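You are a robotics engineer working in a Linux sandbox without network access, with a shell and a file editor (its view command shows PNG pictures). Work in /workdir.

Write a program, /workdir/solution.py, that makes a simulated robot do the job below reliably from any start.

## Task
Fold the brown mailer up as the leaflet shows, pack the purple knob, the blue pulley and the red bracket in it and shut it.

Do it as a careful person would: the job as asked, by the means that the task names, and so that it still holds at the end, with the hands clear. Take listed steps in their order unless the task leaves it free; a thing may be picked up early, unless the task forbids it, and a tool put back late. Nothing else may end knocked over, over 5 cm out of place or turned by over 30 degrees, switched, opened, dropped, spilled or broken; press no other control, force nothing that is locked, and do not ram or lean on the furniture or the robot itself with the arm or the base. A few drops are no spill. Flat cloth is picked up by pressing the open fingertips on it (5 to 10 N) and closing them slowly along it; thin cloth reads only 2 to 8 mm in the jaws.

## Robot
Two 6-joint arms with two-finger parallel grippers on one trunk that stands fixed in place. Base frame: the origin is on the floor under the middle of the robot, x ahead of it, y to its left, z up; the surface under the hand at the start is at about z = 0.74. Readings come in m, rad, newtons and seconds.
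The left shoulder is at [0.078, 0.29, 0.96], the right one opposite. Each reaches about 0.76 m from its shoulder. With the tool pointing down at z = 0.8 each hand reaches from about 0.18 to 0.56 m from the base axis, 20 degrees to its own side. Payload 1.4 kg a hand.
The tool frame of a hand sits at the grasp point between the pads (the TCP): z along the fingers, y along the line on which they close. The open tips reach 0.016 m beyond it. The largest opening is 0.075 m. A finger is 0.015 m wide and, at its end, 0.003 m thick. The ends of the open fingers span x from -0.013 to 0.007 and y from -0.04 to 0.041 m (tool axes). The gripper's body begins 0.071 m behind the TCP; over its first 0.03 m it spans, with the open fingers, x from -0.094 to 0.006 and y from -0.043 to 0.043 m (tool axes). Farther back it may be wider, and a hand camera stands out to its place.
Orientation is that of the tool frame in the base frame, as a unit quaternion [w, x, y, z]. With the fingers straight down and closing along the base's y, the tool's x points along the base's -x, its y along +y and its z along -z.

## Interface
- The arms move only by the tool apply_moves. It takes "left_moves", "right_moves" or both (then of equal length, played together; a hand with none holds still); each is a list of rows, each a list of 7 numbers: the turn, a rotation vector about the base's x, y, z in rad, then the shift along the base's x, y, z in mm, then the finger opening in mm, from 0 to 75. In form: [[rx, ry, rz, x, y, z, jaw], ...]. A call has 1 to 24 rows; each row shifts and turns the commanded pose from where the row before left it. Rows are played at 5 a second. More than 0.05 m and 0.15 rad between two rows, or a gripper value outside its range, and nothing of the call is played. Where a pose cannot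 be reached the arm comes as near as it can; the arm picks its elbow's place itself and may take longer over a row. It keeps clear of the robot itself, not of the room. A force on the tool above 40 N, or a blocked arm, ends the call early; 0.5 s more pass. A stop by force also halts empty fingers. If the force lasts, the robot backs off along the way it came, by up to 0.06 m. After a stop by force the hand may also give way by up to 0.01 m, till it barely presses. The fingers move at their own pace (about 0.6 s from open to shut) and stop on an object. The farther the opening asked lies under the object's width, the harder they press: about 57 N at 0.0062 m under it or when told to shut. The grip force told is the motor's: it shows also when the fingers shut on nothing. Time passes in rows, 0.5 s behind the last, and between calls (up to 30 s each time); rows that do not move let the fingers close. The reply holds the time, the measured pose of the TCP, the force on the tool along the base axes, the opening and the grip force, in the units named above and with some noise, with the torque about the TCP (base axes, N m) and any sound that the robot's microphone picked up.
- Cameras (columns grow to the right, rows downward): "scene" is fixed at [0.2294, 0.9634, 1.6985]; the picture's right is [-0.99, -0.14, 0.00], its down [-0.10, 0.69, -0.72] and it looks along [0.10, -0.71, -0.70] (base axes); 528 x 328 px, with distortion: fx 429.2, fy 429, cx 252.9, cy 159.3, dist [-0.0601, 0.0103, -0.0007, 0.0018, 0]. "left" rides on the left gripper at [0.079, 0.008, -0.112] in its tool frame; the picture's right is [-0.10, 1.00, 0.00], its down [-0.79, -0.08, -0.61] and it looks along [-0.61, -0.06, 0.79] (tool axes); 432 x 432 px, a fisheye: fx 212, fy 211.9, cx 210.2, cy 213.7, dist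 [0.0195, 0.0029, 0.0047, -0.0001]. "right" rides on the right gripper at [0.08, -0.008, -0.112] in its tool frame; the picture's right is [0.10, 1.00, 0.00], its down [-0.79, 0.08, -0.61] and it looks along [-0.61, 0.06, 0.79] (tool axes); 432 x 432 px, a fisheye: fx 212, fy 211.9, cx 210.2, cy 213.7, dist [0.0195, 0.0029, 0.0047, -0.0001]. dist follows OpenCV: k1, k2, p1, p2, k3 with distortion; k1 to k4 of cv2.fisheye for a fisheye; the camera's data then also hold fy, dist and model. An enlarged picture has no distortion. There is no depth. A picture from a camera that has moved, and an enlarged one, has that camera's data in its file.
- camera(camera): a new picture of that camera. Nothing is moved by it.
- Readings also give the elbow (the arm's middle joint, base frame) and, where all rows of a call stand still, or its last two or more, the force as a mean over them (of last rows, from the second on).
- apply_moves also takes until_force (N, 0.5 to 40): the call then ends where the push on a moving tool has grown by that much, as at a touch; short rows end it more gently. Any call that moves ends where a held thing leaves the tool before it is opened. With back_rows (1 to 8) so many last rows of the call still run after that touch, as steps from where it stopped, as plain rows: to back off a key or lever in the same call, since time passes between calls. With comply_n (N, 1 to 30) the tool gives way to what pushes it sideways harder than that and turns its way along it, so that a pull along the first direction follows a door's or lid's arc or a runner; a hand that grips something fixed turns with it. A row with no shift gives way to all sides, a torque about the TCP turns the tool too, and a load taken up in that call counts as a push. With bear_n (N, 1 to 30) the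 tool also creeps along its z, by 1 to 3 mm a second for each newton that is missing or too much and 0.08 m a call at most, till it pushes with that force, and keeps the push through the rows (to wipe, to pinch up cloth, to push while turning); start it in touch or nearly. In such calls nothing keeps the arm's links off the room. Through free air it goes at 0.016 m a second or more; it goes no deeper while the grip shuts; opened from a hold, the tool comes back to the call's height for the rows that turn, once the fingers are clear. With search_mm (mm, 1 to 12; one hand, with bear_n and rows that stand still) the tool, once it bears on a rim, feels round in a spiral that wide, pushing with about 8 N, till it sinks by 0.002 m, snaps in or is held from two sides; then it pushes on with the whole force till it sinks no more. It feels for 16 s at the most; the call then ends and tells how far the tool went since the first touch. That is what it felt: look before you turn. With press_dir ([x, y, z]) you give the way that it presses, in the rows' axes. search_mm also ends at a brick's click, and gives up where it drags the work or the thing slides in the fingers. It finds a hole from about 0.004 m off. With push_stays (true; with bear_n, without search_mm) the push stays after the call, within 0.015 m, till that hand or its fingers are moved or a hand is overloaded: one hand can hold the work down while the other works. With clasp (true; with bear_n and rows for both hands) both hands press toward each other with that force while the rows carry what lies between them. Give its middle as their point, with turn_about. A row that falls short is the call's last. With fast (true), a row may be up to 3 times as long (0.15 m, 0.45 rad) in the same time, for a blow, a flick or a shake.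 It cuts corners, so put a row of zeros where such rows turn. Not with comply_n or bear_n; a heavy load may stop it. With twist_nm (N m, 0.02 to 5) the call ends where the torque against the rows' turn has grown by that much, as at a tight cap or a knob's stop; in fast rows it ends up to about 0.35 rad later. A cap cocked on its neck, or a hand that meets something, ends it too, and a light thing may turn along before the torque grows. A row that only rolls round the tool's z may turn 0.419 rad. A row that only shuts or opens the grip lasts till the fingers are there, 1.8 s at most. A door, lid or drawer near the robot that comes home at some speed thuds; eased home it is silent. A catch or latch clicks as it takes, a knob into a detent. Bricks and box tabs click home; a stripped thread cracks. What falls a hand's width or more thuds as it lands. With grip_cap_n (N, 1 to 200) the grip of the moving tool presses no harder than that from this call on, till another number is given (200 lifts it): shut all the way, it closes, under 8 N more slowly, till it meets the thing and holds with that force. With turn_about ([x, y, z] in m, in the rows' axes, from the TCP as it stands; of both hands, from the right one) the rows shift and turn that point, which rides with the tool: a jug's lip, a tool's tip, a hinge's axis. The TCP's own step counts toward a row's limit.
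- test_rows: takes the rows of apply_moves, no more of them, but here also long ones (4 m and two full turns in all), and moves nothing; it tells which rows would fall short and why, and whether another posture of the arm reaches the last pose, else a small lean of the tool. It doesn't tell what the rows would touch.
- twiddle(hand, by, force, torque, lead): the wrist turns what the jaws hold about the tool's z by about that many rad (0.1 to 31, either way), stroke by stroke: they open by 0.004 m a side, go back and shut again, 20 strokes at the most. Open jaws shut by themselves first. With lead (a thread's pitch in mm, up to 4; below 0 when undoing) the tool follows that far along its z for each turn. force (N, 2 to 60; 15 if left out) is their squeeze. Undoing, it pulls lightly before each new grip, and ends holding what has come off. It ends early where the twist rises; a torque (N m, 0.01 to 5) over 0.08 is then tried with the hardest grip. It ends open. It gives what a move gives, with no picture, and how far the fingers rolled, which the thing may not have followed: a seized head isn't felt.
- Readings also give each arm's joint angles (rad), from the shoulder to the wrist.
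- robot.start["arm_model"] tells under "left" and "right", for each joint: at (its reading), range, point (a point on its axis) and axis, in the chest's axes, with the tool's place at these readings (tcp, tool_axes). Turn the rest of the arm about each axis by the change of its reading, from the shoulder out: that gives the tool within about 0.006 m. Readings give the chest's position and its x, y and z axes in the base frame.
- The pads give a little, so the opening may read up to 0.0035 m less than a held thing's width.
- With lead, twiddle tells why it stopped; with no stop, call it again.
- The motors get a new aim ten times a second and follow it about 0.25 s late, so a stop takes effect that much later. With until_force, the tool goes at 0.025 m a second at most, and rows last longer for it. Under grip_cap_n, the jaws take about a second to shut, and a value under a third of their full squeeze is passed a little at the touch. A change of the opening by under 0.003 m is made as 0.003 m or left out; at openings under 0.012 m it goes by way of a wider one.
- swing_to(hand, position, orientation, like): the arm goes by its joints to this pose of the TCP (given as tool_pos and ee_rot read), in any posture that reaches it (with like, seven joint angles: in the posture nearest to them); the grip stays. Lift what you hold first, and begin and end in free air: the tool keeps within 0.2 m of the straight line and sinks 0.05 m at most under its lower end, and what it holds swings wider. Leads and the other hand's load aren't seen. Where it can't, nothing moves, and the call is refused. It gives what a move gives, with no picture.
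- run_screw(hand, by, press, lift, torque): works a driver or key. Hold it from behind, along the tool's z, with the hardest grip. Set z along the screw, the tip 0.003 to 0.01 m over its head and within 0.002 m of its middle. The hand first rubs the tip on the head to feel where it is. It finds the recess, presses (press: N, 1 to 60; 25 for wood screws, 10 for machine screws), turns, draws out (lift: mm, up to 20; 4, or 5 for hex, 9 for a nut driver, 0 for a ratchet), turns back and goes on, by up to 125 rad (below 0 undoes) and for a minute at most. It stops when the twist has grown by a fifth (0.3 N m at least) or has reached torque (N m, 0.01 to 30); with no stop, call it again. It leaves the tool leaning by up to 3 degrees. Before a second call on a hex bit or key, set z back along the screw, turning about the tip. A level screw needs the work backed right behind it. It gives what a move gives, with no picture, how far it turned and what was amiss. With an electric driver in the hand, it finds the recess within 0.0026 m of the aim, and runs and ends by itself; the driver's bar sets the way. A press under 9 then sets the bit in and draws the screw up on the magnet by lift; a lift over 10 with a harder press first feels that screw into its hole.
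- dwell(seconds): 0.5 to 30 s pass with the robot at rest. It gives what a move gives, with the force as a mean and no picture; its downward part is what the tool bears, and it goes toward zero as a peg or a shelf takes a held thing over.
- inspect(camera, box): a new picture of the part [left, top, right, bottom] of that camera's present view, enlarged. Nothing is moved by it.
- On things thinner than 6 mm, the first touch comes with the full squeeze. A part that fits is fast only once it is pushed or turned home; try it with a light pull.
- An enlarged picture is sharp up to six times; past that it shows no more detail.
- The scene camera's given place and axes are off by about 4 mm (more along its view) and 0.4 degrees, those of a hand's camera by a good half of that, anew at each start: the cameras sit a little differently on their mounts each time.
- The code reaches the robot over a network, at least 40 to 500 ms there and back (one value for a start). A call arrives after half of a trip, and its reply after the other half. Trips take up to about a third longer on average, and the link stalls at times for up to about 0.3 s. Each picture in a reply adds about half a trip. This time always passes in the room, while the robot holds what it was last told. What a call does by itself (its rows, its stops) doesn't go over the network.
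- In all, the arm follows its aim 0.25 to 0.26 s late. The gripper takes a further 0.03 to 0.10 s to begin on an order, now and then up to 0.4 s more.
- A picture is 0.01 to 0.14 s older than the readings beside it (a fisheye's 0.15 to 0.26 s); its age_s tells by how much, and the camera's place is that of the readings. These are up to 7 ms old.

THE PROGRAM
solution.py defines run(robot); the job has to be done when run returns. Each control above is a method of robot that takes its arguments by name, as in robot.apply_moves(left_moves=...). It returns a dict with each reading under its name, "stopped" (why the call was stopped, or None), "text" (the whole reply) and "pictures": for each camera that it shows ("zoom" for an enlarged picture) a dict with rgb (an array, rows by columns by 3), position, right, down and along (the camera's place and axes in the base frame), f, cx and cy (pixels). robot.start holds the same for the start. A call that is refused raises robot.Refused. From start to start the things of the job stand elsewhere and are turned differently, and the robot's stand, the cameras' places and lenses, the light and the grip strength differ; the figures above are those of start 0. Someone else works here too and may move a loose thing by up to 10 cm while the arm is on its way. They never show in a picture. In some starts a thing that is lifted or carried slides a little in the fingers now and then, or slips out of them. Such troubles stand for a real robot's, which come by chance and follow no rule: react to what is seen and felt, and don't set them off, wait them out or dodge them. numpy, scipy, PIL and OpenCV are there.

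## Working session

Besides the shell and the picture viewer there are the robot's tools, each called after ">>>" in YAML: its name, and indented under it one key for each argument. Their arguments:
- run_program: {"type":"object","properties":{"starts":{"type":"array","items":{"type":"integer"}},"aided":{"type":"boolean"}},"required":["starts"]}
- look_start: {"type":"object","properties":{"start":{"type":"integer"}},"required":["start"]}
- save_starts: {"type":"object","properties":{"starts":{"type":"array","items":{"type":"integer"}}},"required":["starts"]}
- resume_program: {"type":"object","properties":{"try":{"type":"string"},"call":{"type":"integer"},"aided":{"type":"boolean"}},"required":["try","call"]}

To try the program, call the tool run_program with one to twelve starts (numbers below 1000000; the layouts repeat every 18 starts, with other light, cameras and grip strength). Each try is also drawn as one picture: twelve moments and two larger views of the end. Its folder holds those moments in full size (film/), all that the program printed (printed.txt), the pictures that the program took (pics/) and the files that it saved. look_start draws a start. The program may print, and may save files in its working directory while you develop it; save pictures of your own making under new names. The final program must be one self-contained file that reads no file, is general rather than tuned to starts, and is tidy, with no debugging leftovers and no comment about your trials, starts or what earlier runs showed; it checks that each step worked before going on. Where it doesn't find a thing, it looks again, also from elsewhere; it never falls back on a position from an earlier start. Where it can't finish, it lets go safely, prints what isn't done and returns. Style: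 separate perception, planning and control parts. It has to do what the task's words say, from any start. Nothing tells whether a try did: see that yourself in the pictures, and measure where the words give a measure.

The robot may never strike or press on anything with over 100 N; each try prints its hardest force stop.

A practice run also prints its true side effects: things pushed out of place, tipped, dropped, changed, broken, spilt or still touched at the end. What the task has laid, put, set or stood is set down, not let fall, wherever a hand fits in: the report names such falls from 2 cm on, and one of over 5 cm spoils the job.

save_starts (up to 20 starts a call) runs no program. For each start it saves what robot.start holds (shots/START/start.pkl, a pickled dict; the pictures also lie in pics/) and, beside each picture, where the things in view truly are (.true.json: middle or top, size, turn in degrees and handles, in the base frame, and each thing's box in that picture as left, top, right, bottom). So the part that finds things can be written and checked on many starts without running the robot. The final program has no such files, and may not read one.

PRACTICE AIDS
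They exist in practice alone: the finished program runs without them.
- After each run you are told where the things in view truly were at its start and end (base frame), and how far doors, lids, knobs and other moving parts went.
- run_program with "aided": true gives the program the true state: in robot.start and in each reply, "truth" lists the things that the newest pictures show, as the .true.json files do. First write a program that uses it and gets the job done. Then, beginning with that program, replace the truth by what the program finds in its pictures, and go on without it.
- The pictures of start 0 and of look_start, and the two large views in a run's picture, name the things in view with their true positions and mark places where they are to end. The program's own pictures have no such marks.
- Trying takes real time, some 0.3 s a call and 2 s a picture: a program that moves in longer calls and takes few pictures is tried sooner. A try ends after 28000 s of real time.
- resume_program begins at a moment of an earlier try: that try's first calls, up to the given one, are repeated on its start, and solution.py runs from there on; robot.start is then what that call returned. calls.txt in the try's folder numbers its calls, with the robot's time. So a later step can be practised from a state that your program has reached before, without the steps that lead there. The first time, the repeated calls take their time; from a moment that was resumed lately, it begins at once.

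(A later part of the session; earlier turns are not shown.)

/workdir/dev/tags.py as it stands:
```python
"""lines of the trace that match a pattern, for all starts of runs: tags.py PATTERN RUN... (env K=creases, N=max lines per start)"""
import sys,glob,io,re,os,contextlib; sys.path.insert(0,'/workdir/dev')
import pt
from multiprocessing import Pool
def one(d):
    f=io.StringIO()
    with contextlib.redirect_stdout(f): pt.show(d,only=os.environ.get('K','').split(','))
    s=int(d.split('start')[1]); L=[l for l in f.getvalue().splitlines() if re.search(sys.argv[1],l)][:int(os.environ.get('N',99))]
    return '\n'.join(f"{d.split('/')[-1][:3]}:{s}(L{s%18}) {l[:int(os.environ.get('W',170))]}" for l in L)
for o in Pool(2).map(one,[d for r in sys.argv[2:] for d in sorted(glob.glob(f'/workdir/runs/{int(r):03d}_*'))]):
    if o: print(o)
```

```bash
cd /workdir; K=L,T W=170 N=4 python3 dev/tags.py ' lower:' 76 | cut -c1-170 | awk 'NR%4==3||NR%4==0' ; echo; K=L,T W=170 N=6 python3 dev/tags.py ' lower:| move:' 83 | cut -c1-170 | head -70
```

```text
076:237782(L2) 480 791s lower:2289 T(394,-79,1) d[16,-24,0,0,0,-2] L76/72 T127/130 |L e-2,2,-2 r1 w36.3
076:237782(L2) 482 793s lower:2294 T(393,-79,0) d[16,-23,0,0,0,-3] L75 T101 |L e8,4,-4 r2 w61.7
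076:281749(L13) 472 714s lower:2289 T(369,-43,-5) d[-2,3,0,0,0,0] B91 L79/72 T126/130 |R e-3,-1,-4 r1 w36.5
076:281749(L13) 474 716s lower:2294 T(366,-43,-5) d[-5,3,0,0,0,0] L76 T100 |R e7,-2,-5 r2 w62.3
076:334011(L3) 478 666s lower:2289 T(369,-14,3) d[0,-13,0,0,0,0] L81/72 T128 |L e-4,2,-7 r1 w35.4
076:334011(L3) 480 668s lower:2294 T(367,-14,4) d[-3,-13,0,0,0,1] L78 T99 |L e6,2,-6 r1 w61.6
076:352130(L14) 499 827s lower:2289 T(367,33,2) d[0,6,0,0,0,0] L80/72 T117/130 |L e-4,2,-5 r2 w35.6
076:352130(L14) 501 830s lower:2294 T(363,33,2) d[-4,6,0,0,0,0] L77 T100 |L e7,4,-5 r2 w62.4
076:357327(L9) 471 871s lower:2289 T(365,36,-5) d[-4,6,0,0,0,0] L77/72 T134/130 |R e-2,-3,-2 r1 w36.4
076:357327(L9) 473 874s lower:2294 T(364,36,-5) d[-5,6,0,0,0,0] L75 T100 |R e7,-3,-4 r2 w62.7
076:438927(L15) 495 818s lower:2289 T(381,45,5) d[11,-8,0,0,0,0] L80/72 T114/130 |L e-7,4,-5 r2 w36.0
076:438927(L15) 497 820s lower:2294 T(378,46,5) d[8,-7,0,0,0,0] L79 T98 |L e-1,8,-6 r2 w62.2
076:461440(L10) 512 732s lower:2289 T(360,54,5) d[-4,9,0,0,0,0] L81/72 T118/130 |L e-7,4,-5 r2 w35.7
076:461440(L10) 514 735s lower:2294 T(353,55,5) d[-10,10,0,0,0,0] L77 T100 |L e2,5,-4 r2 w61.8
076:495030(L12) 483 772s lower:2289 T(367,-13,4) d[1,14,0,0,0,0] L80/72 T112/130 |L e-6,5,-4 r2 w36.1
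076:495030(L12) 485 774s lower:2294 T(363,-13,4) d[-3,15,0,0,0,0] L77 T99 |L e3,6,-5 r1 w61.7
076:518722(L16) 473 733s lower:2289 T(369,51,-4) d[-1,9,0,0,0,0] L80/72 T118/130 wR89 |R e-4,-5,-6 r2 w36.0
076:518722(L16) 475 736s lower:2294 T(366,50,-4) d[-4,8,0,0,0,0] L78 T99 |R e4,-7,-6 r2 w61.5
076:548295(L15) 499 766s lower:2289 T(382,44,5) d[11,-8,0,0,0,1] L80/72 T126/130 |L e-4,0,-6 r1 w36.5
076:548295(L15) 501 768s lower:2294 T(379,43,5) d[8,-8,0,0,0,1] L76 T100 |L e5,0,-5 r1 w62.6
076:64049(L5) 473 692s lower:2289 T(370,-56,4) d[-3,-3,0,0,0,0] L80/72 T126/130 |L e-6,4,-7 r1 w36.0
076:64049(L5) 475 694s lower:2294 T(366,-56,4) d[-7,-3,0,0,0,0] L77 T99 |L e3,6,-7 r2 w61.8
076:889613(L17) 458 861s lower:2289 T(369,-35,-4) d[-3,11,0,0,0,0] L76/72 T134/130 |R e0,-3,0 r1 w35.6
076:889613(L17) 460 864s lower:2294 T(367,-35,-4) d[-5,11,0,0,0,0] L73/77 T102 |R e8,-2,-1 r2 w61.7

083:200(L2) 510 750s lower:2310 T(372,-58,5) d[-6,-3,0,0,0,0] L54 T54 |L e1,-1,-1 r0 w31.5 |R e-1,-3,-3 r1 w0.0
083:200(L2) 512 754s lower:2315 T(372,-58,4) d[-6,-3,0,0,0,0] L86/72 T62/115 |L e-12,-3,3 r2 w39.2
083:200(L2) 514 756s lower:2320 T(373,-57,4) d[-5,-2,0,0,0,0] L81/77 T63/100 |L e0,4,-9 r1 w62.3 |R e3,-4,1 r1 w0.0
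083:200(L2) 535 795s lower:2310 T(372,-57,4) d[-6,-2,0,0,0,0] L54 T53 |L e0,0,-1 r0 w32.2 |R e-2,-2,-3 r1 w0.0
083:200(L2) 537 799s lower:2315 T(372,-58,4) d[-6,-3,0,0,0,0] L86/72 T61/115 |L e-13,-1,3 r2 w38.5
083:200(L2) 539 802s lower:2320 T(373,-57,4) d[-5,-2,0,0,0,0] L81/77 T62/100 |L e0,6,-9 r2 w62.3 |R e3,1,1 r0 w0.0
083:201(L3) 482 756s lower:2310 T(383,-31,4) d[9,-12,0,0,0,0] L54 T54/50 |L e1,1,-1 r0 w32.3 |R e-5,0,-3 r1 w0.0
083:201(L3) 484 760s lower:2315 T(384,-31,3) d[11,-13,0,0,0,-1] L83/72 T74/115 |L e-15,-1,-7 r3 w39.7
083:201(L3) 486 763s lower:2320 T(385,-30,3) d[11,-12,0,0,0,-1] L82/77 T69/100 |L e0,5,-9 r1 w61.8 |R e0,1,-1 r0 w0.0
083:201(L3) 507 804s lower:2310 T(384,-30,3) d[9,-12,0,0,0,0] L54 T54/51 |L e0,0,-1 r0 w32.3 |R e-5,-1,-3 r1 w0.0
083:201(L3) 509 809s lower:2315 T(384,-30,3) d[9,-12,0,0,0,0] L82/72 T77/115 |L e-17,-2,-5 r3 w39.0
083:201(L3) 511 811s lower:2320 T(384,-30,2) d[9,-12,0,0,0,-1] L81/77 T69/100 |L e-1,5,-8 r1 w62.1 |R e-1,0,0 r0 w0.0
083:203(L5) 467 764s lower:2310 T(379,-54,3) d[4,-2,0,0,0,0] L-1 T70 |L e-1,1,-4 r0 w31.9 |R e-5,-3,-4 r1 w0.0
083:203(L5) 471 771s lower:2315 T(379,-54,3) d[4,-2,0,0,0,0] L26/72 T150/115 tR95/81 iR85/98 |L e44,-6,55 r13 w41.2
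083:203(L5) 477 780s lower:2317 T(374,-53,6) d[-1,-1,0,0,0,2] L9/20 T87 |L e1,1,0 r1 w31.9
083:205(L7) 471 774s lower:2310 T(376,-36,-5) d[3,11,0,0,0,1] L-0 T69 |L e-5,4,-5 r1 w0.0 |R e-1,0,3 r0 w31.8
083:205(L7) 473 780s lower:2315 T(376,-36,-5) d[3,11,0,0,0,1] L26/72 T153/115 |R e48,6,54 r14 w39.7
083:205(L7) 477 787s lower:2317 T(367,-37,-8) d[-6,9,1,0,0,-3] L8/20 T86 |R e-6,-2,-3 r1 w30.6
083:213(L15) 532 899s lower:2310 T(383,54,4) d[8,-6,0,0,0,0] L55 T52/55 |L e1,1,2 r0 w31.7 |R e-4,-4,-6 r1 w0.0
083:213(L15) 534 903s lower:2315 T(384,54,4) d[9,-6,0,0,0,0] L84/72 T69/115 |L e-12,3,-2 r3 w38.9
083:213(L15) 536 906s lower:2320 T(383,55,4) d[8,-6,0,0,0,0] L78 T66/100 |L e0,6,-4 r1 w61.9 |R e-3,-1,-4 r1 w0.0
083:213(L15) 557 949s lower:2310 T(381,55,4) d[7,-7,0,0,0,0] L55 T52/57 |L e0,2,1 r0 w32.0 |R e-4,-3,-6 r1 w0.0
083:213(L15) 559 953s lower:2315 T(389,52,-1) d[15,-11,0,0,0,-4] L86/72 T58/115 |L e-6,5,3 r1 w37.8
083:213(L15) 561 956s lower:2320 T(390,52,-1) d[16,-10,0,0,0,-4] L80 T58/100 |L e0,7,-5 r2 w61.9 |R e0,1,-3 r0 w0.0
083:215(L17) 478 704s lower:2310 T(356,-34,-4) d[-16,9,0,0,0,0] L55 T52 |L e-5,6,-4 r1 w0.0 |R e1,-2,1 r0 w32.4
083:215(L17) 480 708s lower:2315 T(357,-34,-4) d[-15,10,0,0,0,0] L85/72 T67/115 |R e-13,-3,-1 r3 w39.0
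083:215(L17) 482 710s lower:2320 T(357,-34,-4) d[-15,9,0,0,0,0] L78 T65/100 |L e-1,2,0 r0 w0.0 |R e1,-6,-6 r1 w62.3
083:215(L17) 503 749s lower:2310 T(356,-34,-4) d[-16,8,0,0,0,0] L55 T51 |L e-7,8,-6 r1 w0.0 |R e-1,-3,0 r0 w32.4
083:215(L17) 505 753s lower:2315 T(356,-34,-4) d[-16,8,0,0,0,0] L87/72 T52/115 |R e-9,16,8 r4 w38.7
083:215(L17) 507 756s lower:2320 T(357,-36,-3) d[-15,6,0,0,0,1] L80 T57/100 |L e-2,3,2 r0 w0.0 |R e0,-5,-7 r1 w61.7
083:536523(L15) 553 866s lower:2310 T(386,39,5) d[15,-11,0,0,0,0] L55 T52 |L e-2,-1,0 r0 w31.7 |R e-4,-4,-7 r1 w0.0
083:536523(L15) 555 870s lower:2315 T(387,39,5) d[15,-12,0,0,0,0] L85/72 T65/115 |L e-13,3,1 r3 w39.0
083:536523(L15) 557 872s lower:2320 T(387,39,5) d[15,-11,0,0,0,0] L80/77 T65/100 |L e-3,4,-8 r1 w62.1 |R e0,-2,-1 r0 w0.0
083:536523(L15) 578 913s lower:2310 T(385,39,5) d[15,-11,0,0,0,0] L55 T52 |L e-3,0,0 r0 w31.7 |R e-37,-35,-48 r13 w0.0
083:536523(L15) 580 916s lower:2315 T(403,42,5) d[33,-9,0,0,0,0] L84/72 T62/115 |L e-6,2,-5 r1 w37.8
083:536523(L15) 582 919s lower:2320 T(399,43,4) d[29,-8,0,0,0,0] L82/77 T62/100 |L e-3,6,-8 r2 w61.8 |R e0,-1,-2 r0 w0.0
```

```bash
cd /workdir; awk '/^class Lid/{p=1} /^class Job/{p=0} p' dev/prog_083.py | sed -n '1,14p;92,140p'; cat src/6_bench.py | sed -n 1,150p
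```

```text
class Lid:
    """Bends the tuck flap and the wings in and shuts the lid with the tuck flap held back."""

    # The lid's angle, the tuck flap's angle and the tool's lean.
    CLOSING = ((5, 104, 0), (14, 107, 0), (24, 110, -2), (36, 116, -8), (48, 121, -16), (60, 122, -24), (69, 122, -30), (76, 112, -33))

    def __init__(self, bench, hand):
        self.bench, self.hand, self.helper = bench, hand, bench.other(hand)
        self.bent, self.closings = set(), 0

    def stance(self):
        return {crease: self.bench.box[crease] for crease in ("back", "lid")}

    def hold_lid(self):
                self.bend_in(bender, bender.own("wing"), self.bend_wing, PAST_WING, 84)
                bench.release(holder, 50, 75 if holder.hold.thing == "lid" else 50)
                bench.look_out(bench.hands)

    def on_lid(self, angle, force=0, jaw=62, lean=0, gap=0):
        folds = {"back": self.bench.box["back"], "lid": angle}
        tool = behind("lid", folds, (LID_U + 84, -10), square_attitude(-90, lean, 26), jaw, 1, gap)
        return self.bench.reach(self.helper).pose(tool, jaw, down(force), 8)

    def holding_down(self):
        """The aims that press on the top of a side wall, beside the lid's way; else the box would slide from the tuck flap."""
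        reach, turn = self.bench.reach(self.hand), attitude(0, -12, 36)
        return [reach.tip((-30, 170, 130), turn), reach.tip((-10, 97, 78), turn, step=20),
                reach.tip((-10, 96, WALL_HEIGHT), turn, step=5), reach.tip((-10, 96, WALL_HEIGHT), turn, push=down(15))]

    def lower(self):
        """Leads the tuck flap in behind the front wall, bent no farther than it needs: its spring keeps the lid shut."""
        bench, hand = self.bench, self.helper
        reach, back, lid, tuck = bench.reach(hand), bench.box["back"], bench.box["lid"], bench.box["tuck"]

        def cage(lid_angle, tuck_angle, lean, depth, force=0, jaw=None):
            tool, jaw = cage_pose(back, lid_angle, tuck_angle, lean, depth, jaw)
            return reach.pose(tool, jaw, down(force), 10)

        def force(lid_angle):
            """A crease that has been bent before yields lightly as far as it was bent."""
            return np.interp(lid_angle, [14, 60], [7, 3]) * (1 if lid < 8 else ramp(lid_angle, lid, 2.2 * lid))

        first, holding = cage(lid, tuck, 0, 24, jaw=32), self.holding_down()
        bench.move({self.hand: holding,
                    hand: [reach.beside(first, (-110, 60, 20)), reach.beside(first, (-60, 10, 35)), reach.beside(first, (0, 0, 25))]})
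        closing = [cage(angle, held + 4 * self.closings, lean, 30, force(angle))
                   for angle, held, lean in self.CLOSING if angle > min(lid + 3, 70)]
        self.closings += 1
        bench.move({hand: [first, cage(lid + 2, 100, 0, 25, force(lid + 2), 32)] + closing}, wait=1, lid=72, tuck=115)
        if hand.tip_error()[2] > 12:
            bench.move({hand: [aim.eased() for aim in closing[::-1]] + [first, reach.beside(first, (0, 0, 25))]}, lid=20, tuck=85)
            self.bent -= {"wing", "wing_r"}
            raise Setback("a wing has met the top of its wall")
        bench.move({hand: [self.on_lid(76, 3, 50, -18), self.on_lid(77, 4)], self.hand: holding[-2::-1]}, lid=77, tuck=100)

    def press_home(self):
        """Held shut, the lid's crease loses some of its spring."""
        bench, hand = self.bench, self.helper
        bench.move({hand: [self.on_lid(83, 5), self.on_lid(90, 6), self.on_lid(91, 14)]}, lid=91, tuck=92)
        bench.driver.dwell(15)
        bench.move({hand: [self.on_lid(91), self.on_lid(91, gap=50)]})
        bench.look_out(bench.hands)
        if bench.box["lid"] < 86:
# ======================================================================================
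# The bench: looking and moving with a belief of where things are
# ======================================================================================

LOOKOUT = viewing((-110, 260, 260), (20, 0, 80))
PAST_WING = viewing((-120, 50, 300), (30, 75, 90))
ONE_CARD = (1.3, 4.0)
DOUBLE_WALL = (6.5, 10.5)
A_PART = (12, 49)


class Bench:
    """The robot at its work, and what it believes of the mailer and the parts."""

    def __init__(self, robot):
        self.driver = Driver(robot)
        self.hands = self.driver.hands
        self.box = Box(on_table(325, 50))
        self.parts = {}
        self.mat = TableMap()
        self.unsure, self.settled, self.farthest = set(), set(), {}

    def other(self, hand):
        return self.hands[hand.side > 0]

    def reach(self, hand):
        return Reach(hand, self.box.pose)

    def move(self, aims, wait=0, pose=None, grip=FULL_GRIP, **folds):
        """Moves the hands; the mailer is expected to take this pose and these folds."""
        self.unsure.update(folds)
        try:
            self.driver.move(aims, wait, grip)
        except Setback:
            if pose is not None:
                self.expect(blend(self.box.pose, pose, self.driver.progress))
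            raise
        self.expect(pose, **folds)

    def expect(self, pose=None, **folds):
        self.box = Box(self.box.pose if pose is None else pose, {**self.box.folds, **folds})
        self.unsure.update(folds)
        self.farthest.update({crease: max(angle, self.farthest.get(crease, 0)) for crease, angle in folds.items()})

    def settle(self, **folds):
        """These creases are locked and need no more looking at."""
        self.expect(**folds)
        self.settled.update(folds)

    def confirm_hold(self, hand, thing, widths):
        if not widths[0] < hand.width < widths[1]:
            raise Setback(f"the {hand.name} hand missed the {thing}: it closed to {hand.width:.1f} mm")
        hand.hold = Hold(thing, hand.width, hand.tool()[2, 3] if thing in self.parts else None)

    def release(self, hand, jaw=30, distance=60):
        hand.hold = None
        opened = hand.aim.eased().but(jaw=jaw)
        self.move({hand: [hand.aim.eased(), opened, opened, opened.backed_off(distance)]})

    def withdraw(self):
        """Lowers what the hands hold to the table, lets go and draws both hands back."""
        def drop(hand):
            if hand.hold is None:
                return 0
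            if hand.hold.height:
                return hand.aim.pose[2, 3] - hand.hold.height
            return min(transform(self.box.pose, (u, 0, 0))[2] for u in (-BACK_U, BACK_U)) - TABLE

        lowered = {hand: Aim(shift(z=-max(0, drop(hand))) @ hand.aim.pose, hand.aim.jaw, step=10) for hand in self.hands}
        opened = {hand: aim.but(jaw=np.clip(hand.width + 12, 30, 75)) for hand, aim in lowered.items()}
        holders = [hand for hand in self.hands if hand.hold]
        for hand in holders:
            hand.hold = None
        for group in ([hand for hand in self.hands if hand not in holders], holders):
            if group:
                self.move({hand: [lowered[hand], opened[hand], opened[hand], opened[hand].backed_off(70)] for hand in group})

    def come_forward(self, hand):
        """A hand that is behind the raised lid goes round its wing."""
        reach = Reach(hand, laid_flat(self.box.pose))
        u, v, z = reach.local(hand.aim.pose)[:3, 3]
        if u > 30 and self.box["back"] > 25:
            aside = reach.beside(hand.aim, (0, max(0, 270 - v), max(0, 150 - z)))
            self.move({hand: [aside, reach.beside(beside_box(hand, self.box.pose, aside.jaw), (0, 25, 45))]})

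    def take_stock(self):
        """With no hand on it, the card may have sprung back by over a third, and slid."""
        loose = [crease for crease in self.farthest if crease not in self.settled]
        self.expect(**{crease: min(self.box[crease], 90) for crease in loose})
        sprung = self.box.folded(**{crease: min(self.box[crease], max(0.62 * (self.farthest[crease] - 11), 0)) for crease in loose})
        for hand in self.hands:
            self.come_forward(hand)
        self.look_out(self.hands, others=[sprung, sprung.placed(sprung.pose @ shift(x=22))])

    def look(self, hands, spread=ON_TABLE, others=()):
        """Takes pictures from where these hands are and fits the mailer to them, from the belief and from other guesses."""
        pictures = [self.driver.picture(hand) for hand in hands]
        guesses = [box.placed(laid_flat(box.pose)) if spread == ON_TABLE else box for box in (self.box, *others)]
        held = {"front" for hand in self.hands if hand.hold and hand.hold.thing == "front wall"}
        creases = [crease for crease in PANELS if crease in self.box.folds and crease not in self.settled | held]
        sighting = max((refit_box(pictures, guess, spread, creases, [crease for crease in creases if crease in self.unsure])
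                        for guess in guesses), key=merit_of)
        if not convincing(sighting):
            raise Setback("the mailer is not to be made out")
        self.box, self.unsure = sighting.box, set()
        if spread == ON_TABLE:
            self.box = self.box.placed(laid_flat(self.box.pose))

    def look_out(self, hands, view=LOOKOUT, others=()):
        """Looks at the mailer from above its sides."""
        self.move({hand: [Reach(hand, within_reach(self.box.pose)).pose(view, hand.aim.jaw, step=40)] for hand in hands}, wait=1)
        for hand in hands:
            if hand.astray or np.linalg.norm(hand.tip_error()) > 8:
                self.driver.restate(hand)
        self.look(hands, others=others)


class Survey:
    """Finds the flat mailer and the parts, and calibrates both arms on the mailer's outline."""

    # The TCP's place over the mailer and the tool's attitude.
    VIEWS = (((20, 120, 120), (-10, 0, 25)), ((10, 135, 110), (-90, -10, 0)), ((30, 135, 130), (-60, -8, 44)),
             ((20, 120, 130), (-30, 8, 0)), ((50, 130, 135), (0, -25, 6)), ((20, 170, 160), (80, 0, 45)))
    FIRST_REACHES = (28, 24, 20, 16, 11, 7, 5, 3, 3)

    def __init__(self, bench):
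        self.bench = bench
        self.pictures = []

    def calibrate(self):
        bench, driver = self.bench, self.bench.driver
        self.find_blank()
        centre = self.centre_of_views()
        for hand in bench.hands:
            hand.arm.sightings.clear()
        self.pictures, misses = [], {}
        bench.move({hand: [Reach(hand, centre).pose(make_pose(TOOL_DOWN, (0, 170, 210)), 75, step=40)] for hand in bench.hands})
        for place, angles in self.VIEWS:
            view = make_pose(attitude(*angles), place)
            bench.move({hand: [Reach(hand, centre).pose(view, 75, step=40)] for hand in bench.hands}, wait=2)
            for hand in bench.hands:
                picture = driver.picture(hand)
                seen = self.sight_blank(picture, (60, 60, 16))
                if seen:
                    picture.pose = bench.box.pose @ inverse(seen.pose) @ picture.pose
                    misses[hand] = hand.learn(picture.pose)
                    self.pictures.append(picture)
        for hand in bench.hands:
            if len(misses.get(hand, [])) > 4 and misses[hand].max() > 6:
                misses[hand] = hand.arm.forget_worst()
```

```bash
cd /workdir; for s in 203 205 206 207; do echo "083 $s: $(cat runs/083_start$s/printed.txt | tr '\n' ';' | cut -c1-400)"; done; sed -n 173,411p src/7_steps.py
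```

```text
083 203: While shutting the lid: a wing has met the top of its wall;t 944.5 calls 564 cpu 38;
083 205: While shutting the lid: a wing has met the top of its wall;t 953.5 calls 564 cpu 31;
083 206: While folding the first side: the right inner wall does not turn down;While folding the first side: the right inner wall did not go down: the jaws closed to 49.8 mm;While folding the first side: stopped in row 8 (right hand): the force on the tool passed its limit at 40 N (the readings are from after the stop); the commanded pose is now the measured one;While folding the first side: stopped in row
083 207: While folding the second side: the right inner wall does not turn down;While folding the second side: the right inner wall does not turn down;While folding the second side: the right inner wall did not go down: the jaws closed to 15.0 mm;While folding the second side: the right inner wall did not go down: the jaws closed to 2.1 mm;Not done: folding the second side; packing the parts; shutting the 
class SideWall:
    """One hand folds in the ears of its side, rolls the side flap over them and locks its tabs in the floor.

    A subclass says how the other hand holds the mailer meanwhile.
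    """

    # An ear's angle, and the tool's attitude at that angle.
    EAR_ATTITUDES = {"front_ear": ((-15, 0, -2, 16), (55, 0, -17, 18), (152, 0, -22, 21)),
                     "back_ear": ((-65, 10, 6, 44), (-15, 10, -4, 44), (30, 25, -12, 44), (90, 68, -22, 41), (152, 68, -33, 41))}

    def __init__(self, bench, hand, place):
        self.bench, self.hand, self.helper, self.place = bench, hand, bench.other(hand), place
        self.clicks_before_rolling = None

    def fold(self):
        """Goes on from the state that the pictures show."""
        self.hold_mailer()
        if self.clicks_before_rolling is None:
            self.fold_ears()
            self.lift_flap()
            self.fold_ears()
        if self.angle("outer") < 80:
            self.square_walls()
            self.roll()
        else:
            self.bench.move({self.hand: [self.astride(100, 130, 44), self.astride(88, 72, 44)]})
        self.lock()

    def angle(self, crease):
        return self.bench.box[self.hand.own(crease)]

    def walls(self):
        return {crease: self.bench.box[crease] for crease in ("front", "back", "lid")}

    def fold_ear(self, ear, approach, retreat, farthest, seconds):
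        """Folds an ear far over and holds it there, so that it springs back to a right angle."""
        bench, hand, reach = self.bench, self.hand, self.bench.reach(self.hand)
        keys = np.array(self.EAR_ATTITUDES[ear], float)
        spot = (np.sign(PANELS[ear].outline[0, 0]) * (BACK_U + 30), WALL_V + 42)

        def push(angle, force=1.5):
            folds = {**self.walls(), ear: angle}
            tool = behind(ear, folds, spot, attitude(*(np.interp(angle, keys[:, 0], keys[:, k]) for k in (1, 2, 3))))
            return reach.pose(tool, push=force * panel_pose(ear, folds)[:3, 2])

        start = min(self.angle(ear), 0)
        first, last = push(start - 20, 0), push(100, 0)
        bench.move({hand: [reach.beside(first, offset) for offset in approach] + [first]})
        angles = np.linspace(start, farthest, 10)
        bench.move({hand: [push(angle) for angle in angles]})
        if hand.is_off_aim():
            way_back = [push(angle, 0) for angle in angles[::-1]] + [first] + [reach.beside(first, offset) for offset in approach[::-1]]
            bench.move({hand: way_back}, **hand.own_folds(**{ear: start}))
            return
        bench.expect(**hand.own_folds(**{ear: farthest}))
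        bench.driver.dwell(seconds)
        bench.move({hand: [push(125, 0), last, reach.beside(last, retreat)]}, **hand.own_folds(**{ear: 90}))

    def ears_are_in(self):
        return min(self.angle("front_ear"), self.angle("back_ear")) >= 70

    def fold_ears(self):
        bench = self.bench
        for _ in range(3):
            if self.ears_are_in():
                return
            if self.angle("front_ear") < 70:
                self.fold_ear("front_ear", [(0, 30, 90), (0, 10, 55)], (0, 20, 45), 152, 2)
            if self.angle("back_ear") < 70:
                self.fold_ear("back_ear", [(-70, 70, 55), (0, 70, 55)], (-5, 50, 25), 160, 7)
                if "back" not in bench.settled:
                    bench.expect(back=bench.box["back"] - 12)
            bench.look_out([self.hand])
        if not self.ears_are_in():
            raise Setback(f"the {self.hand.name} ears do not stay in")

    def low(self, v, z, step=30):
        return self.bench.reach(self.hand).tip((-32, v, z), attitude(0, -10, np.interp(v, [205, 240], [46, 34])), step=step)

    def curl(self, outer, top=0, inner=0, lean=None, jaw=0, gap=None, force=0, step=12):
        lean = np.interp(outer, [30, 60, 90], [50, 45, 30]) if lean is None else lean
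        tool, jaw = curl_pose(outer, top, inner, lean, jaw, gap)
        normal = panel_pose("inner", {"outer": outer, "top": top, "inner": inner})[:3, 2]
        return self.bench.reach(self.hand).pose(tool, jaw, force * normal, step)

    def astride(self, v, z, jaw, push=NO_PUSH, step=30):
        return self.bench.reach(self.hand).tip((-22, v, z), attitude(0, -24), jaw, push=push, step=step)

    def lift_flap(self):
        """The helper lifts the flap's edge off the table and lowers it onto a finger, which bends it up for good."""
        bench, hand, helper = self.bench, self.hand, self.helper
        if self.angle("outer") > 10:
            return
        before, (lifting, lifted, resting) = bench.box, self.lifting()
        under, curls = self.low(205, 5, 10), [self.curl(outer) for outer in (16, 21, 26, 30)]
        bench.move({hand: [self.low(215, 100), self.low(245, 45), self.low(238, 5)], helper: lifting}, pose=lifted.pose, **lifted.folds)
        bench.move({hand: [under]})
        bench.move({hand: curls, helper: lifting[-2::-1] + [resting]}, pose=before.pose, **{**before.folds, hand.own("outer"): 28})
        bench.move({hand: [self.curl(36, force=1), self.curl(46, force=1)]}, wait=3, **hand.own_folds(outer=46))
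        bench.move({hand: [self.curl(30), self.curl(12), self.low(245, 10), self.low(250, 70)]}, **hand.own_folds(outer=18))
        bench.look_out([hand])
        if self.angle("outer") < 8:
            raise Setback(f"the {hand.name} flap stays flat")

    def raise_straight_flap(self):
        bench, hand = self.bench, self.hand
        bench.move({hand: [self.low(230, 130), self.low(245, 30), self.low(235, 5), self.low(205, 5, 10), self.curl(25)]})
        bench.move({hand: [self.curl(outer, force=1) for outer in (40, 52, 64, 77, 90)]}, **hand.own_folds(outer=90))
        self.clicks_before_rolling = bench.driver.clicks
        bench.move({hand: [self.curl(90, 20, lean=28, force=2.5), self.curl(90, 45, lean=25, jaw=25, force=3),
                           self.curl(90, 68, lean=23, jaw=50, gap=20, force=3), self.curl(90, 90, lean=20, jaw=60, gap=10, force=3)]},
                   **hand.own_folds(top=90))

    def raise_curled_flap(self):
        """A flap that has been rolled before stays curled; pushed on its end, all three creases give way together."""
        start, end = np.array([self.angle(crease) for crease in ("outer", "top", "inner")]), np.array([90, 88, 30])
        first = self.curl(*start - (15, 0, 0), lean=30)
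        self.bench.move({self.hand: [self.bench.reach(self.hand).beside(first, (-10, 40, 60)), first]})
        self.bench.move({self.hand: [self.curl(*start + share * (end - start), lean, jaw, gap, force) for share, lean, jaw, gap, force
                                     in ((0, 30, 0, None, 0), (0.35, 27, 10, None, 2), (0.7, 20, 50, 12, 3), (1, 12, 60, 3, 3))]},
                        **self.hand.own_folds(outer=90, top=88))

    def roll(self):
        """Turns the inner wall down, and waits for the crease of the wall's top to lose some of its spring."""
        bench, hand = self.bench, self.hand
        turning = [self.curl(90, 90, inner, lean, jaw, gap, force, 5) for inner, lean, jaw, gap, force
                   in ((15, 15, 60, 3, 3), (32, 9, 50, 0, 3), (47, 3, 40, 0, 2), (62, 0, 30, 0, 1))]
        if self.clicks_before_rolling is None:
            self.raise_straight_flap()
        else:
            self.raise_curled_flap()
            del turning[0]
        bench.move({hand: turning}, **hand.own_folds(top=90, inner=60))
        if hand.is_off_aim():
            raise Setback(f"the {hand.name} inner wall does not turn down")
        bench.driver.dwell(9)

    def seat_tabs(self):
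        """A hard pinch brings the tabs over their slots; as it eases they slide down into them."""
        bench, hand = self.bench, self.hand
        bench.move({hand: [self.astride(82.7, 22, 34), self.astride(82.7, 3, 34, step=6), self.astride(82.7, 3, 34, down(6))]}, wait=1)
        if hand.is_off_aim():
            raise Setback(f"the {hand.name} hand does not get astride of its wall")
        bench.move({hand: [self.astride(82.7, 5, 34), self.astride(87.7, 6, 20), self.astride(WALL_V, 7, 0)]}, wait=3,
                   **hand.own_folds(top=75, inner=105, front_ear=90, back_ear=90))
        if not DOUBLE_WALL[0] < hand.width < DOUBLE_WALL[1]:
            raise Setback(f"the {hand.name} inner wall did not go down: the jaws closed to {hand.width:.1f} mm")
        for grip in (3.5, 2):
            bench.move({hand: [self.astride(WALL_V, 3, 0, down(6))]}, wait=4, grip=grip)
        bench.move({hand: [self.astride(WALL_V, 5, 30)]}, wait=1, grip=bench.driver.grip)
        bench.move({hand: [self.astride(WALL_V, 73, 30)]})

    def press_top(self, u):
        reach, turn = self.bench.reach(self.hand), attitude(-65, -18, 8)
        above = reach.tip((u - 5, 93, 82), turn)
        self.bench.move({self.hand: [above, reach.tip((u, 93, 62), turn, step=6), reach.tip((u, 93, 61), turn, push=down(19))]}, wait=5)
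        self.bench.move({self.hand: [reach.tip((u, 93, 62), turn), above]})

    def lock(self):
        """Seats the tabs and presses on the wall's top, till both have clicked into their slots."""
        bench, hand = self.bench, self.hand
        for u in (-5, -5, -30, 12, -5):
            self.seat_tabs()
            self.press_top(u)
            if bench.driver.clicks >= self.clicks_before_rolling + 2:
                bench.settle(**hand.own_folds(outer=90, top=81, inner=98, front_ear=90, back_ear=90))
                return
            bench.move({hand: [self.astride(88, 72, 44)]})
        raise Setback(f"the tabs of the {hand.name} wall did not click")


class FirstSideWall(SideWall):
    """The helper holds the front wall upright; the back wall has to stand by itself."""

    def __init__(self, bench, hand, place):
        super().__init__(bench, hand, place)
        self.grip = FrontGrip(self.helper)

    def hold_mailer(self):
        bench, helper = self.bench, self.helper
        bench.settle(lid=0)
        bench.look_out([self.hand])
        if not helper.hold:
            take_front_wall(bench, helper, FrontGrip.SPOT)
        bench.expect(front=self.grip.refit(bench.box.pose))
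        front = 88 if self.angle("outer") < 10 else 90
        if not near(bench.box.pose, self.place, 12, 5):
            way = [shift(z=2) @ bench.box.pose, shift(z=2) @ self.place, self.place]
            bench.move({helper: [self.grip.aim(pose, front) for pose in way]}, pose=self.place, front=front)
            bench.look_out([self.hand])
            self.grip.refit(bench.box.pose)
        bench.move({helper: [self.grip.aim(bench.box.pose, front), self.grip.aim(bench.box.pose, front, down(12))]}, front=front)

    def lifting(self):
        """The helper's aims that lift the flap's edge, the mailer at their end and the aim that holds it down again."""
        pose = self.bench.box.pose
        self.grip.refit(pose)
        return ([self.grip.aim(shift(z=z) @ pose, 88, step=20) for z in (0, 18, 35, 50)], Box(pose @ tilt(24), {"front": 64}),
                self.grip.aim(pose, 90, down(12)))

    def nudge_back(self, angle):
        bench, hand, reach = self.bench, self.hand, self.bench.reach(self.hand)

        def push(back, lid=0, force=0):
            return reach.pose(behind("lid", {"back": back, "lid": lid}, (195, 76), attitude(0, 0, 50)), push=(-force, 0, 0))

        first, last = push(bench.box["back"] - 9), push(77)
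        bench.move({hand: [reach.tip((10, 210, 120), attitude(0, 0, 50)), reach.beside(first, (0, 90, 0)), first]})
        bench.move({hand: [push(angle - 6, 0, 1), push(angle, 3, 1.5)]}, wait=4, back=angle)
        bench.move({hand: [push(angle - 3), last, reach.beside(last, (0, 95, 0))]})

    def square_walls(self):
        """The flap clears the wing only while the back wall leans back a little, and the ear only while it leans no more."""
        angle = 85
        for _ in range(4):
            self.nudge_back(angle)
            self.bench.look_out([self.hand])
            if self.bench.box["back"] > 84.5:
                return
            angle += min(86.5 - self.bench.box["back"], 4)
        raise Setback("the back wall does not stay up")


class SecondSideWall(SideWall):
    """The helper holds the finished wall of the other side."""

    def hold_mailer(self):
        slide_by_wall(self.bench, self.helper, self.place)

    def lifting(self):
        pose, holding = self.bench.box.pose, self.helper.aim
        hinge = transform(pose, (0, 98.3 * self.helper.side, CARD / 2))
        rolls = [turn_about(hinge, self.hand.side * pose[:3, 0], angle) for angle in (0, 3, 6, 9)]
        return [holding.eased().but(pose=roll @ holding.pose) for roll in rolls], Box(rolls[-1] @ pose), holding

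    def square_walls(self):
        """The finished side holds them square."""
```

```bash
cd /workdir; K=o,t,i,oR,tR,iR W=200 N=40 python3 dev/tags.py 'raise_curled|SETBACK|roll:| curl|take_stock' 84 | grep -E '^084:20[67]' | cut -c1-190 | awk -F'[:(]' '{c[$2]++; if (c[$2]<=22) print}'
```

```text
084:206(L8) 209 278s roll:1925 T(394,17,-2) d[1,11,0,0,0,0] o1 oR89 t0 tR98/90 i0 iR52/60 |L e2,-3,0 r0 w2.2 |R e0,-2,3 r1 w30.1
084:206(L8)    # 209 SETBACK Setback('the right inner wall does not turn down')
084:206(L8) 215 286s take_stock:1506 T(409,15,-4) d[16,10,0,0,0,-2] o0 oR48/90 t0 tR52/90 i0 iR24/60 |L e1,0,4 r1 w30.1 |R e0,-1,3 r0 w42.1
084:206(L8) 217 286s LOOK take_stock:1506 T(409,15,-4) d[-3,12,0,0,0,0] o0 oR48 t0 tR52/48 i0 iR24/28 fit 242 0.96
084:206(L8) 242 323s raise_curled_flap:1910 T(398,13,-0) d[0,11,0,0,0,1] o0 oR48 t0 tR52/47 i0 iR24/27 |L e2,1,-3 r1 w2.2 |R e-2,-1,-2 r0 w0.0
084:206(L8) 244 324s raise_curled_flap:1911 T(398,13,-0) d[0,11,0,0,0,1] o0 oR48 t0 tR52/47 i0 iR24/27 |L e2,1,-3 r1 w2.2 |R e-1,-1,1 r0 w0.0
084:206(L8) 246 325s raise_curled_flap:1911 T(398,13,-0) d[0,11,0,0,0,1] o0 oR59/48 t0 tR67/47 i0 iR28 |L e2,1,-3 r1 w2.2 |R e-2,-3,-3 r1 w10.0
084:206(L8) 248 327s raise_curled_flap:1911 T(398,13,-0) d[0,11,0,0,0,1] o0 oR41/48 t0 tR89/47 i0 iR31/27 beR85/90 |L e2,1,-3 r1 w2.2 |R e-4,0,11 r1 w52.4
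084:206(L8) 250 328s raise_curled_flap:1911 T(398,13,-0) d[0,11,0,0,0,1] o0 oR40/90 t0 tR92/88 i0 iR28 |L e2,1,-3 r1 w2.2 |R e-2,-9,22 r2 w52.6
084:206(L8) 252 329s roll:1925 T(398,13,-0) d[0,11,0,0,0,1] o0 oR9/90 t0 tR111/90 i0 iR40/60 beR90 |L e2,1,-3 r1 w2.2 |R e0,-23,4 r6 w30.7
084:206(L8)    # 252 SETBACK Setback('the right inner wall does not turn down')
084:206(L8) 258 337s take_stock:1506 T(414,11,-3) d[16,10,0,0,0,-2] o0 oR34/90 t0 tR58/90 i0 iR24/60 |L e-1,1,-1 r1 w29.6 |R e1,0,1 r0 w42.7
084:206(L8) 260 337s LOOK take_stock:1506 T(414,11,-3) d[-3,13,0,0,0,0] o0 oR34 t0 tR58/51 i0 iR24/32 fit 252 0.97
084:206(L8) 285 374s raise_curled_flap:1910 T(397,14,-1) d[1,11,0,0,0,1] o0 oR34 t0 tR58/50 i0 iR24/31 |L e1,1,-2 r1 w2.2 |R e-2,0,-2 r1 w0.0
084:206(L8) 287 375s raise_curled_flap:1911 T(397,14,-1) d[1,11,0,0,0,1] o0 oR34 t0 tR58/50 i0 iR24/31 |L e1,1,-2 r1 w2.2 |R e-1,0,0 r1 w0.0
084:206(L8) 289 376s raise_curled_flap:1911 T(397,14,-1) d[1,11,0,0,0,1] o0 oR50/34 t0 tR72/50 i0 iR26/31 |L e1,1,-2 r1 w2.2 |R e-3,-2,-2 r1 w10.0
084:206(L8) 291 377s raise_curled_flap:1911 T(397,14,-1) d[1,11,0,0,0,1] o0 oR39/34 t0 tR98/50 i0 iR22/31 beR84/90 |L e1,1,-2 r1 w2.2 |R e-4,-12,2 r3 w47.8
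084:206(L8) 293 379s raise_curled_flap:1911 T(397,14,-1) d[1,11,0,0,0,1] o0 oR9/90 t0 tR116/88 i0 iR36/31 beR92 |L e1,1,-2 r1 w2.2 |R e-5,-29,-10 r7 w51.0
084:206(L8) 295 381s roll:1925 T(397,14,-1) d[1,11,0,0,0,1] o0 oR5/90 t0 tR121/90 i0 iR37/60 |L e1,1,-2 r1 w2.2 |R e-4,-21,0 r4 w29.8
084:206(L8)    # 295 SETBACK Setback('the right inner wall does not turn down')
084:206(L8) 301 388s take_stock:1506 T(419,15,-1) d[23,12,0,0,0,1] o0 oR29/90 t0 tR67/90 i0 iR24/60 |L e2,-1,2 r0 w29.5 |R e1,-1,2 r0 w41.9
084:206(L8) 303 388s LOOK take_stock:1506 T(419,15,-1) d[-3,12,0,0,0,0] o0 oR29 t0 tR67/55 i0 iR24/36 fit 270 0.95
084:207(L9) 191 292s roll:1925 T(412,-29,0) d[8,0,0,0,0,0] o89 oR1 t98/90 tR0 i51/60 iR-0 fe90 |L e0,1,4 r0 w30.4 |R e3,1,0 r1 w2.4
084:207(L9) 258 410s roll:1925 T(409,83,-5) d[11,1,0,0,0,-1] B89 o90 oR89 t81 tR98/90 i99 iR50/60 beR92 |L e0,-1,0 r1 w8.5 |R e1,1,7 r1 w31.1
084:207(L9)    # 258 SETBACK Setback('the right inner wall does not turn down')
084:207(L9) 264 418s take_stock:1506 T(409,83,-5) d[11,1,0,0,0,-1] o90 oR51/90 t81 tR53/90 i98 iR28/60 |L e0,1,-2 r0 w29.5 |R e-1,0,0 r0 w43.0
084:207(L9) 266 418s LOOK take_stock:1506 T(409,83,-5) d[9,-1,0,0,0,0] o90 oR51/48 t81 tR53/58 i98 iR28 fit 366 0.87
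084:207(L9) 278 441s raise_curled_flap:1910 T(406,86,-5) d[12,0,0,0,0,-1] o90 oR49 t82 tR53/57 i99 iR28 |L e-2,1,0 r0 w8.5 |R e0,2,1 r0 w0.0
084:207(L9) 280 442s raise_curled_flap:1911 T(406,86,-5) d[11,0,0,0,0,-1] o90 oR53/48 t82 tR53/57 i99 iR28 |L e-2,1,0 r0 w8.5 |R e1,1,0 r0 w0.0
084:207(L9) 282 443s raise_curled_flap:1911 T(406,86,-5) d[11,0,0,0,0,-1] o90 oR68/48 t82 tR68/57 i99 iR32/27 |L e-2,1,0 r0 w8.5 |R e-1,2,-1 r0 w9.9
084:207(L9) 284 445s raise_curled_flap:1911 T(406,86,-5) d[11,0,0,0,0,-1] o90 oR56/48 t82 tR79/57 i99 iR37/27 |L e-2,1,-1 r0 w8.5 |R e-1,10,21 r2 w52.2
084:207(L9) 286 446s raise_curled_flap:1911 T(406,86,-5) d[11,0,0,0,0,0] o90 oR56/90 t82 tR79/88 i99 iR37/27 |L e-2,1,-1 r0 w8.5 |R e0,3,30 r1 w52.4
084:207(L9) 288 448s roll:1925 T(406,86,-5) d[11,0,0,0,0,0] o90 oR57/90 t82 tR78/90 i99 iR38/60 feR92/87 beR93 |L e-2,2,-1 r0 w8.5 |R e2,2,39 r3 w30.8
084:207(L9)    # 288 SETBACK Setback('the right inner wall does not turn down')
084:207(L9) 294 456s take_stock:1506 T(406,86,-5) d[11,0,0,0,0,-1] o90 oR50/90 t82 tR53/90 i98 iR28/60 |L e0,1,-2 r0 w29.8 |R e-1,0,2 r0 w42.7
084:207(L9) 296 456s LOOK take_stock:1506 T(406,86,-5) d[9,-1,0,0,0,0] o90 oR50 t82 tR53 i98 iR28/34 fit 385 0.91
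084:207(L9) 308 478s raise_curled_flap:1910 T(405,88,-5) d[10,1,0,0,0,-1] o90 oR49 t82 tR53 i98 iR28/33 |L e-2,3,-1 r1 w8.5 |R e0,1,-1 r0 w0.0
084:207(L9) 310 479s raise_curled_flap:1911 T(405,88,-5) d[10,1,0,0,0,-1] o90 oR53/48 t82 tR53 i98 iR28/33 |L e-2,3,-1 r1 w8.5 |R e-1,1,-1 r0 w0.0
084:207(L9) 312 481s raise_curled_flap:1911 T(405,88,-5) d[10,1,0,0,0,-1] o90 oR66/48 t82 tR71/52 i98 iR33 |L e-2,3,-1 r1 w8.5 |R e-1,1,-3 r0 w9.9
084:207(L9) 314 483s raise_curled_flap:1911 T(405,88,-5) d[10,1,0,0,0,-1] o90 oR55/48 t82 tR79/52 i98 iR37/33 |L e-2,3,-1 r1 w8.5 |R e-2,10,21 r2 w52.1
084:207(L9) 316 484s raise_curled_flap:1911 T(405,88,-5) d[10,1,0,0,0,-1] o90 oR55/90 t82 tR80/88 i98 iR36 |L e-2,3,-1 r1 w8.5 |R e-1,2,30 r1 w52.4
084:207(L9) 318 486s roll:1925 T(405,88,-5) d[10,1,0,0,0,0] o90 oR56/90 t82 tR79/90 i98 iR37/60 feR94/87 |L e-2,3,-1 r1 w8.5 |R e1,2,39 r2 w30.9
084:207(L9)    # 318 SETBACK Setback('the right inner wall does not turn down')
084:207(L9) 324 494s take_stock:1506 T(405,88,-5) d[10,1,0,0,0,-1] o90 oR49/90 t82 tR53/90 i97 iR28/60 |L e-1,2,-2 r0 w29.8 |R e-2,-1,1 r0 w43.0
```

```bash
cd /workdir; sed -n 1,60p src/5_planning.py; grep -n "def curl_pose" -A24 src/5_planning.py; grep -n "PANELS = " -B22 -A26 src/2_models.py
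```

```text
# ======================================================================================
# Planning
# ======================================================================================

PAD_MIDDLE = np.array([-1.5, 0, TIP])


def attitude(yaw, lean_u=0, lean_v=0):
    """The tool pointing down with the blade's back at this yaw, its body then leaned toward u and v."""
    return rotation(np.radians([-lean_v, lean_u, 0])) @ rot_z(yaw) @ TOOL_DOWN


def square_attitude(yaw, lean_u=0, lean_v=0):
    """Like attitude, but at a yaw of 90 the pads stay parallel to the creases that run along v."""
    return rot_y(lean_u) @ rot_x(-lean_v) @ rot_z(yaw) @ TOOL_DOWN


def tip_pose(point, turn, jaw=0, finger=0):
    """The tool with one fingertip (0: the middle of both) over a point, its lowest corner at the point's height."""
    tip = PAD_MIDDLE + [0, finger * jaw / 2, 0]
    sides = (tip[1], tip[1] + 2.5 * finger) if finger else (-jaw / 2 - 2.5, jaw / 2 + 2.5)
    place = point - turn @ tip
    place[2] = point[2] - min((turn @ [x, y, TIP])[2] for x in (-7, 4) for y in sides)
    return make_pose(turn, place)


def behind(panel, folds, spot, turn, jaw=0, finger=0, gap=0):
    """The tool whose finger touches a panel's outer face, with the fingertip over a spot of the panel."""
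    frame = panel_pose(panel, folds)
    tool = make_pose(turn, transform(frame, [*spot, 0]) - turn @ (PAD_MIDDLE + [0, finger * jaw / 2, 0]))
    points = transform(inverse(frame) @ tool, finger_points(jaw, finger))
    depth = points[in_polygon(points, PANELS[panel].outline), 2].max()
    return shift(*(-(depth + gap) * frame[:3, 2])) @ tool


def tilt(angle):
    """The box frame with its front raised about the back crease."""
    return turn_about((BACK_U, 0, CARD / 2), (0, 1, 0), angle)


def viewing(camera, target):
    """The tool whose camera stands at one point and sees another, clear of its own fingers."""
    line = np.subtract(target, camera)
    lean = np.degrees(np.arctan2(np.hypot(line[0], line[1]), -line[2])) - 8
    turn = rot_z(np.degrees(np.arctan2(line[1], line[0]))) @ attitude(0, -lean)
    return make_pose(turn, camera - turn @ [79, 0, -112])


class Reach:
    """Makes aims for one hand from poses in a frame, as the left hand sees it."""

    def __init__(self, hand, frame):
        self.mirror = np.eye(4) if hand.side > 0 else MIRROR
        self.frame = frame @ self.mirror

    def vector(self, vector):
        return self.frame[:3, :3] @ np.asarray(vector, float)

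    def local(self, pose):
        return inverse(self.frame) @ pose @ self.mirror
155:def curl_pose(outer, top, inner, lean_v, jaw=0, gap=None):
156-    """The tool whose inner finger leads the inner wall round, and its opening.
157-
158-    With a gap, the jaws open until the other finger stands that far off the outer wall.
159-    """
160-    folds = {"outer": outer, "top": top, "inner": inner}
161-    turn = attitude(0, np.interp(outer + top, [60, 135], [-12, -24]), lean_v)
162-    for _ in range(1 if gap is None else 4):
163-        tool = behind("inner", folds, (-22, INNER_V + 42), turn, jaw, -1)
164-        if gap is not None:
165-            points = transform(tool, finger_points(jaw, 1))
166-            low = points[points[:, 2] < max(60, points[:, 2].min() + 1)]
167-            jaw = float(np.clip(jaw + (99.7 + gap - low[:, 1].min()) / cosd(lean_v), 0, 74))
168-    return tool, jaw
169-
170-
171-def cage_pose(back, lid, tuck, lean_u, depth, jaw=None):
172-    """The tool with one fingertip on the tuck flap, so far from its crease, and the other finger on the lid."""
173-    folds = {"back": back, "lid": lid, "tuck": tuck}
174-    turn = square_attitude(-90, lean_u, 26)
175-    across = turn[:, 1] * np.sign(turn[0, 1])
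176-    fingertip = transform(panel_pose("tuck", folds), [TUCK_U + depth, -10, 0])
177-    if jaw is None:
178-        frame = panel_pose("lid", folds)
179-        to_corner = transform(frame, [240, -10, 0]) - fingertip
25-                  [(-61.5, -95.3), (-61.5, 95.3), (-120, 95.3)] + notch + [(-120, -95.3)]),
26-        "back": ("floor", (BACK_U, 0), (0, -1), [(61.5, -95.3), (119.2, -95.3), (119.2, 95.3), (61.5, 95.3)]),
27-        "lid": ("back", (LID_U, 0), (0, -1), [(119.2, -87.3), (238.6, -87.3), (238.6, 87.3), (119.2, 87.3)]),
28-        "tuck": ("lid", (TUCK_U, 0), (0, -1), tuck + [(u, -v) for u, v in tuck[::-1]]),
29-    }
30-    left = {
31-        "back_ear": ("back", WALL_V, ear),
32-        "front_ear": ("front", WALL_V, [(-u - 0.3, v) for u, v in ear[::-1]]),
33-        "outer": ("floor", 98.3, [(-61.5, 98.2), (61.5, 98.2), (63, 103.5), (63, 156.4), (-63, 156.4), (-63, 103.5)]),
34-        "top": ("outer", 156.4, [(-58.7, 156.4), (58.7, 156.4), (58.7, 163), (-58.7, 163)]),
35-        "inner": ("top", INNER_V, inner + [(-u, v) for u, v in inner[::-1]]),
36-        "wing": ("lid", WING_V, wing),
37-    }
38-    table = dict(middle)
39-    for name, (parent, v, outline) in left.items():
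40-        table[name] = (parent, (0, v), (1, 0), outline)
41-        table[name + "_r"] = (parent if parent in middle else parent + "_r", (0, -v), (-1, 0),
42-                              [(u, -w) for u, w in outline[::-1]])
43-    return {name: Panel(parent, np.array([*hinge, CARD / 2]), np.array([*axis, 0.0]), np.array(outline, float))
44-            for name, (parent, hinge, axis, outline) in table.items()}
45-
46-
47:PANELS = make_panels()
48-
49-
50-def panel_pose(name, folds):
51-    """Where a panel's flat coordinates lie in the box frame when the creases have these angles."""
52-    panel = PANELS[name]
53-    if panel.parent is None:
54-        return np.eye(4)
55-    return panel_pose(panel.parent, folds) @ turn_about(panel.hinge, panel.axis, folds.get(name, 0))
56-
57-
58-def lineage(name):
59-    """The creases that move a panel."""
60-    return [] if PANELS[name].parent is None else [name] + lineage(PANELS[name].parent)
61-
62-
63-@dataclass
64-class Box:
65-    """The mailer's pose in the base frame and the angles of its creases."""
66-    pose: np.ndarray
67-    folds: dict = field(default_factory=dict)
68-
69-    def __getitem__(self, crease):
70-        return self.folds.get(crease, 0.0)
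71-
72-    def panel(self, name):
73-        return self.pose @ panel_pose(name, self.folds)
```

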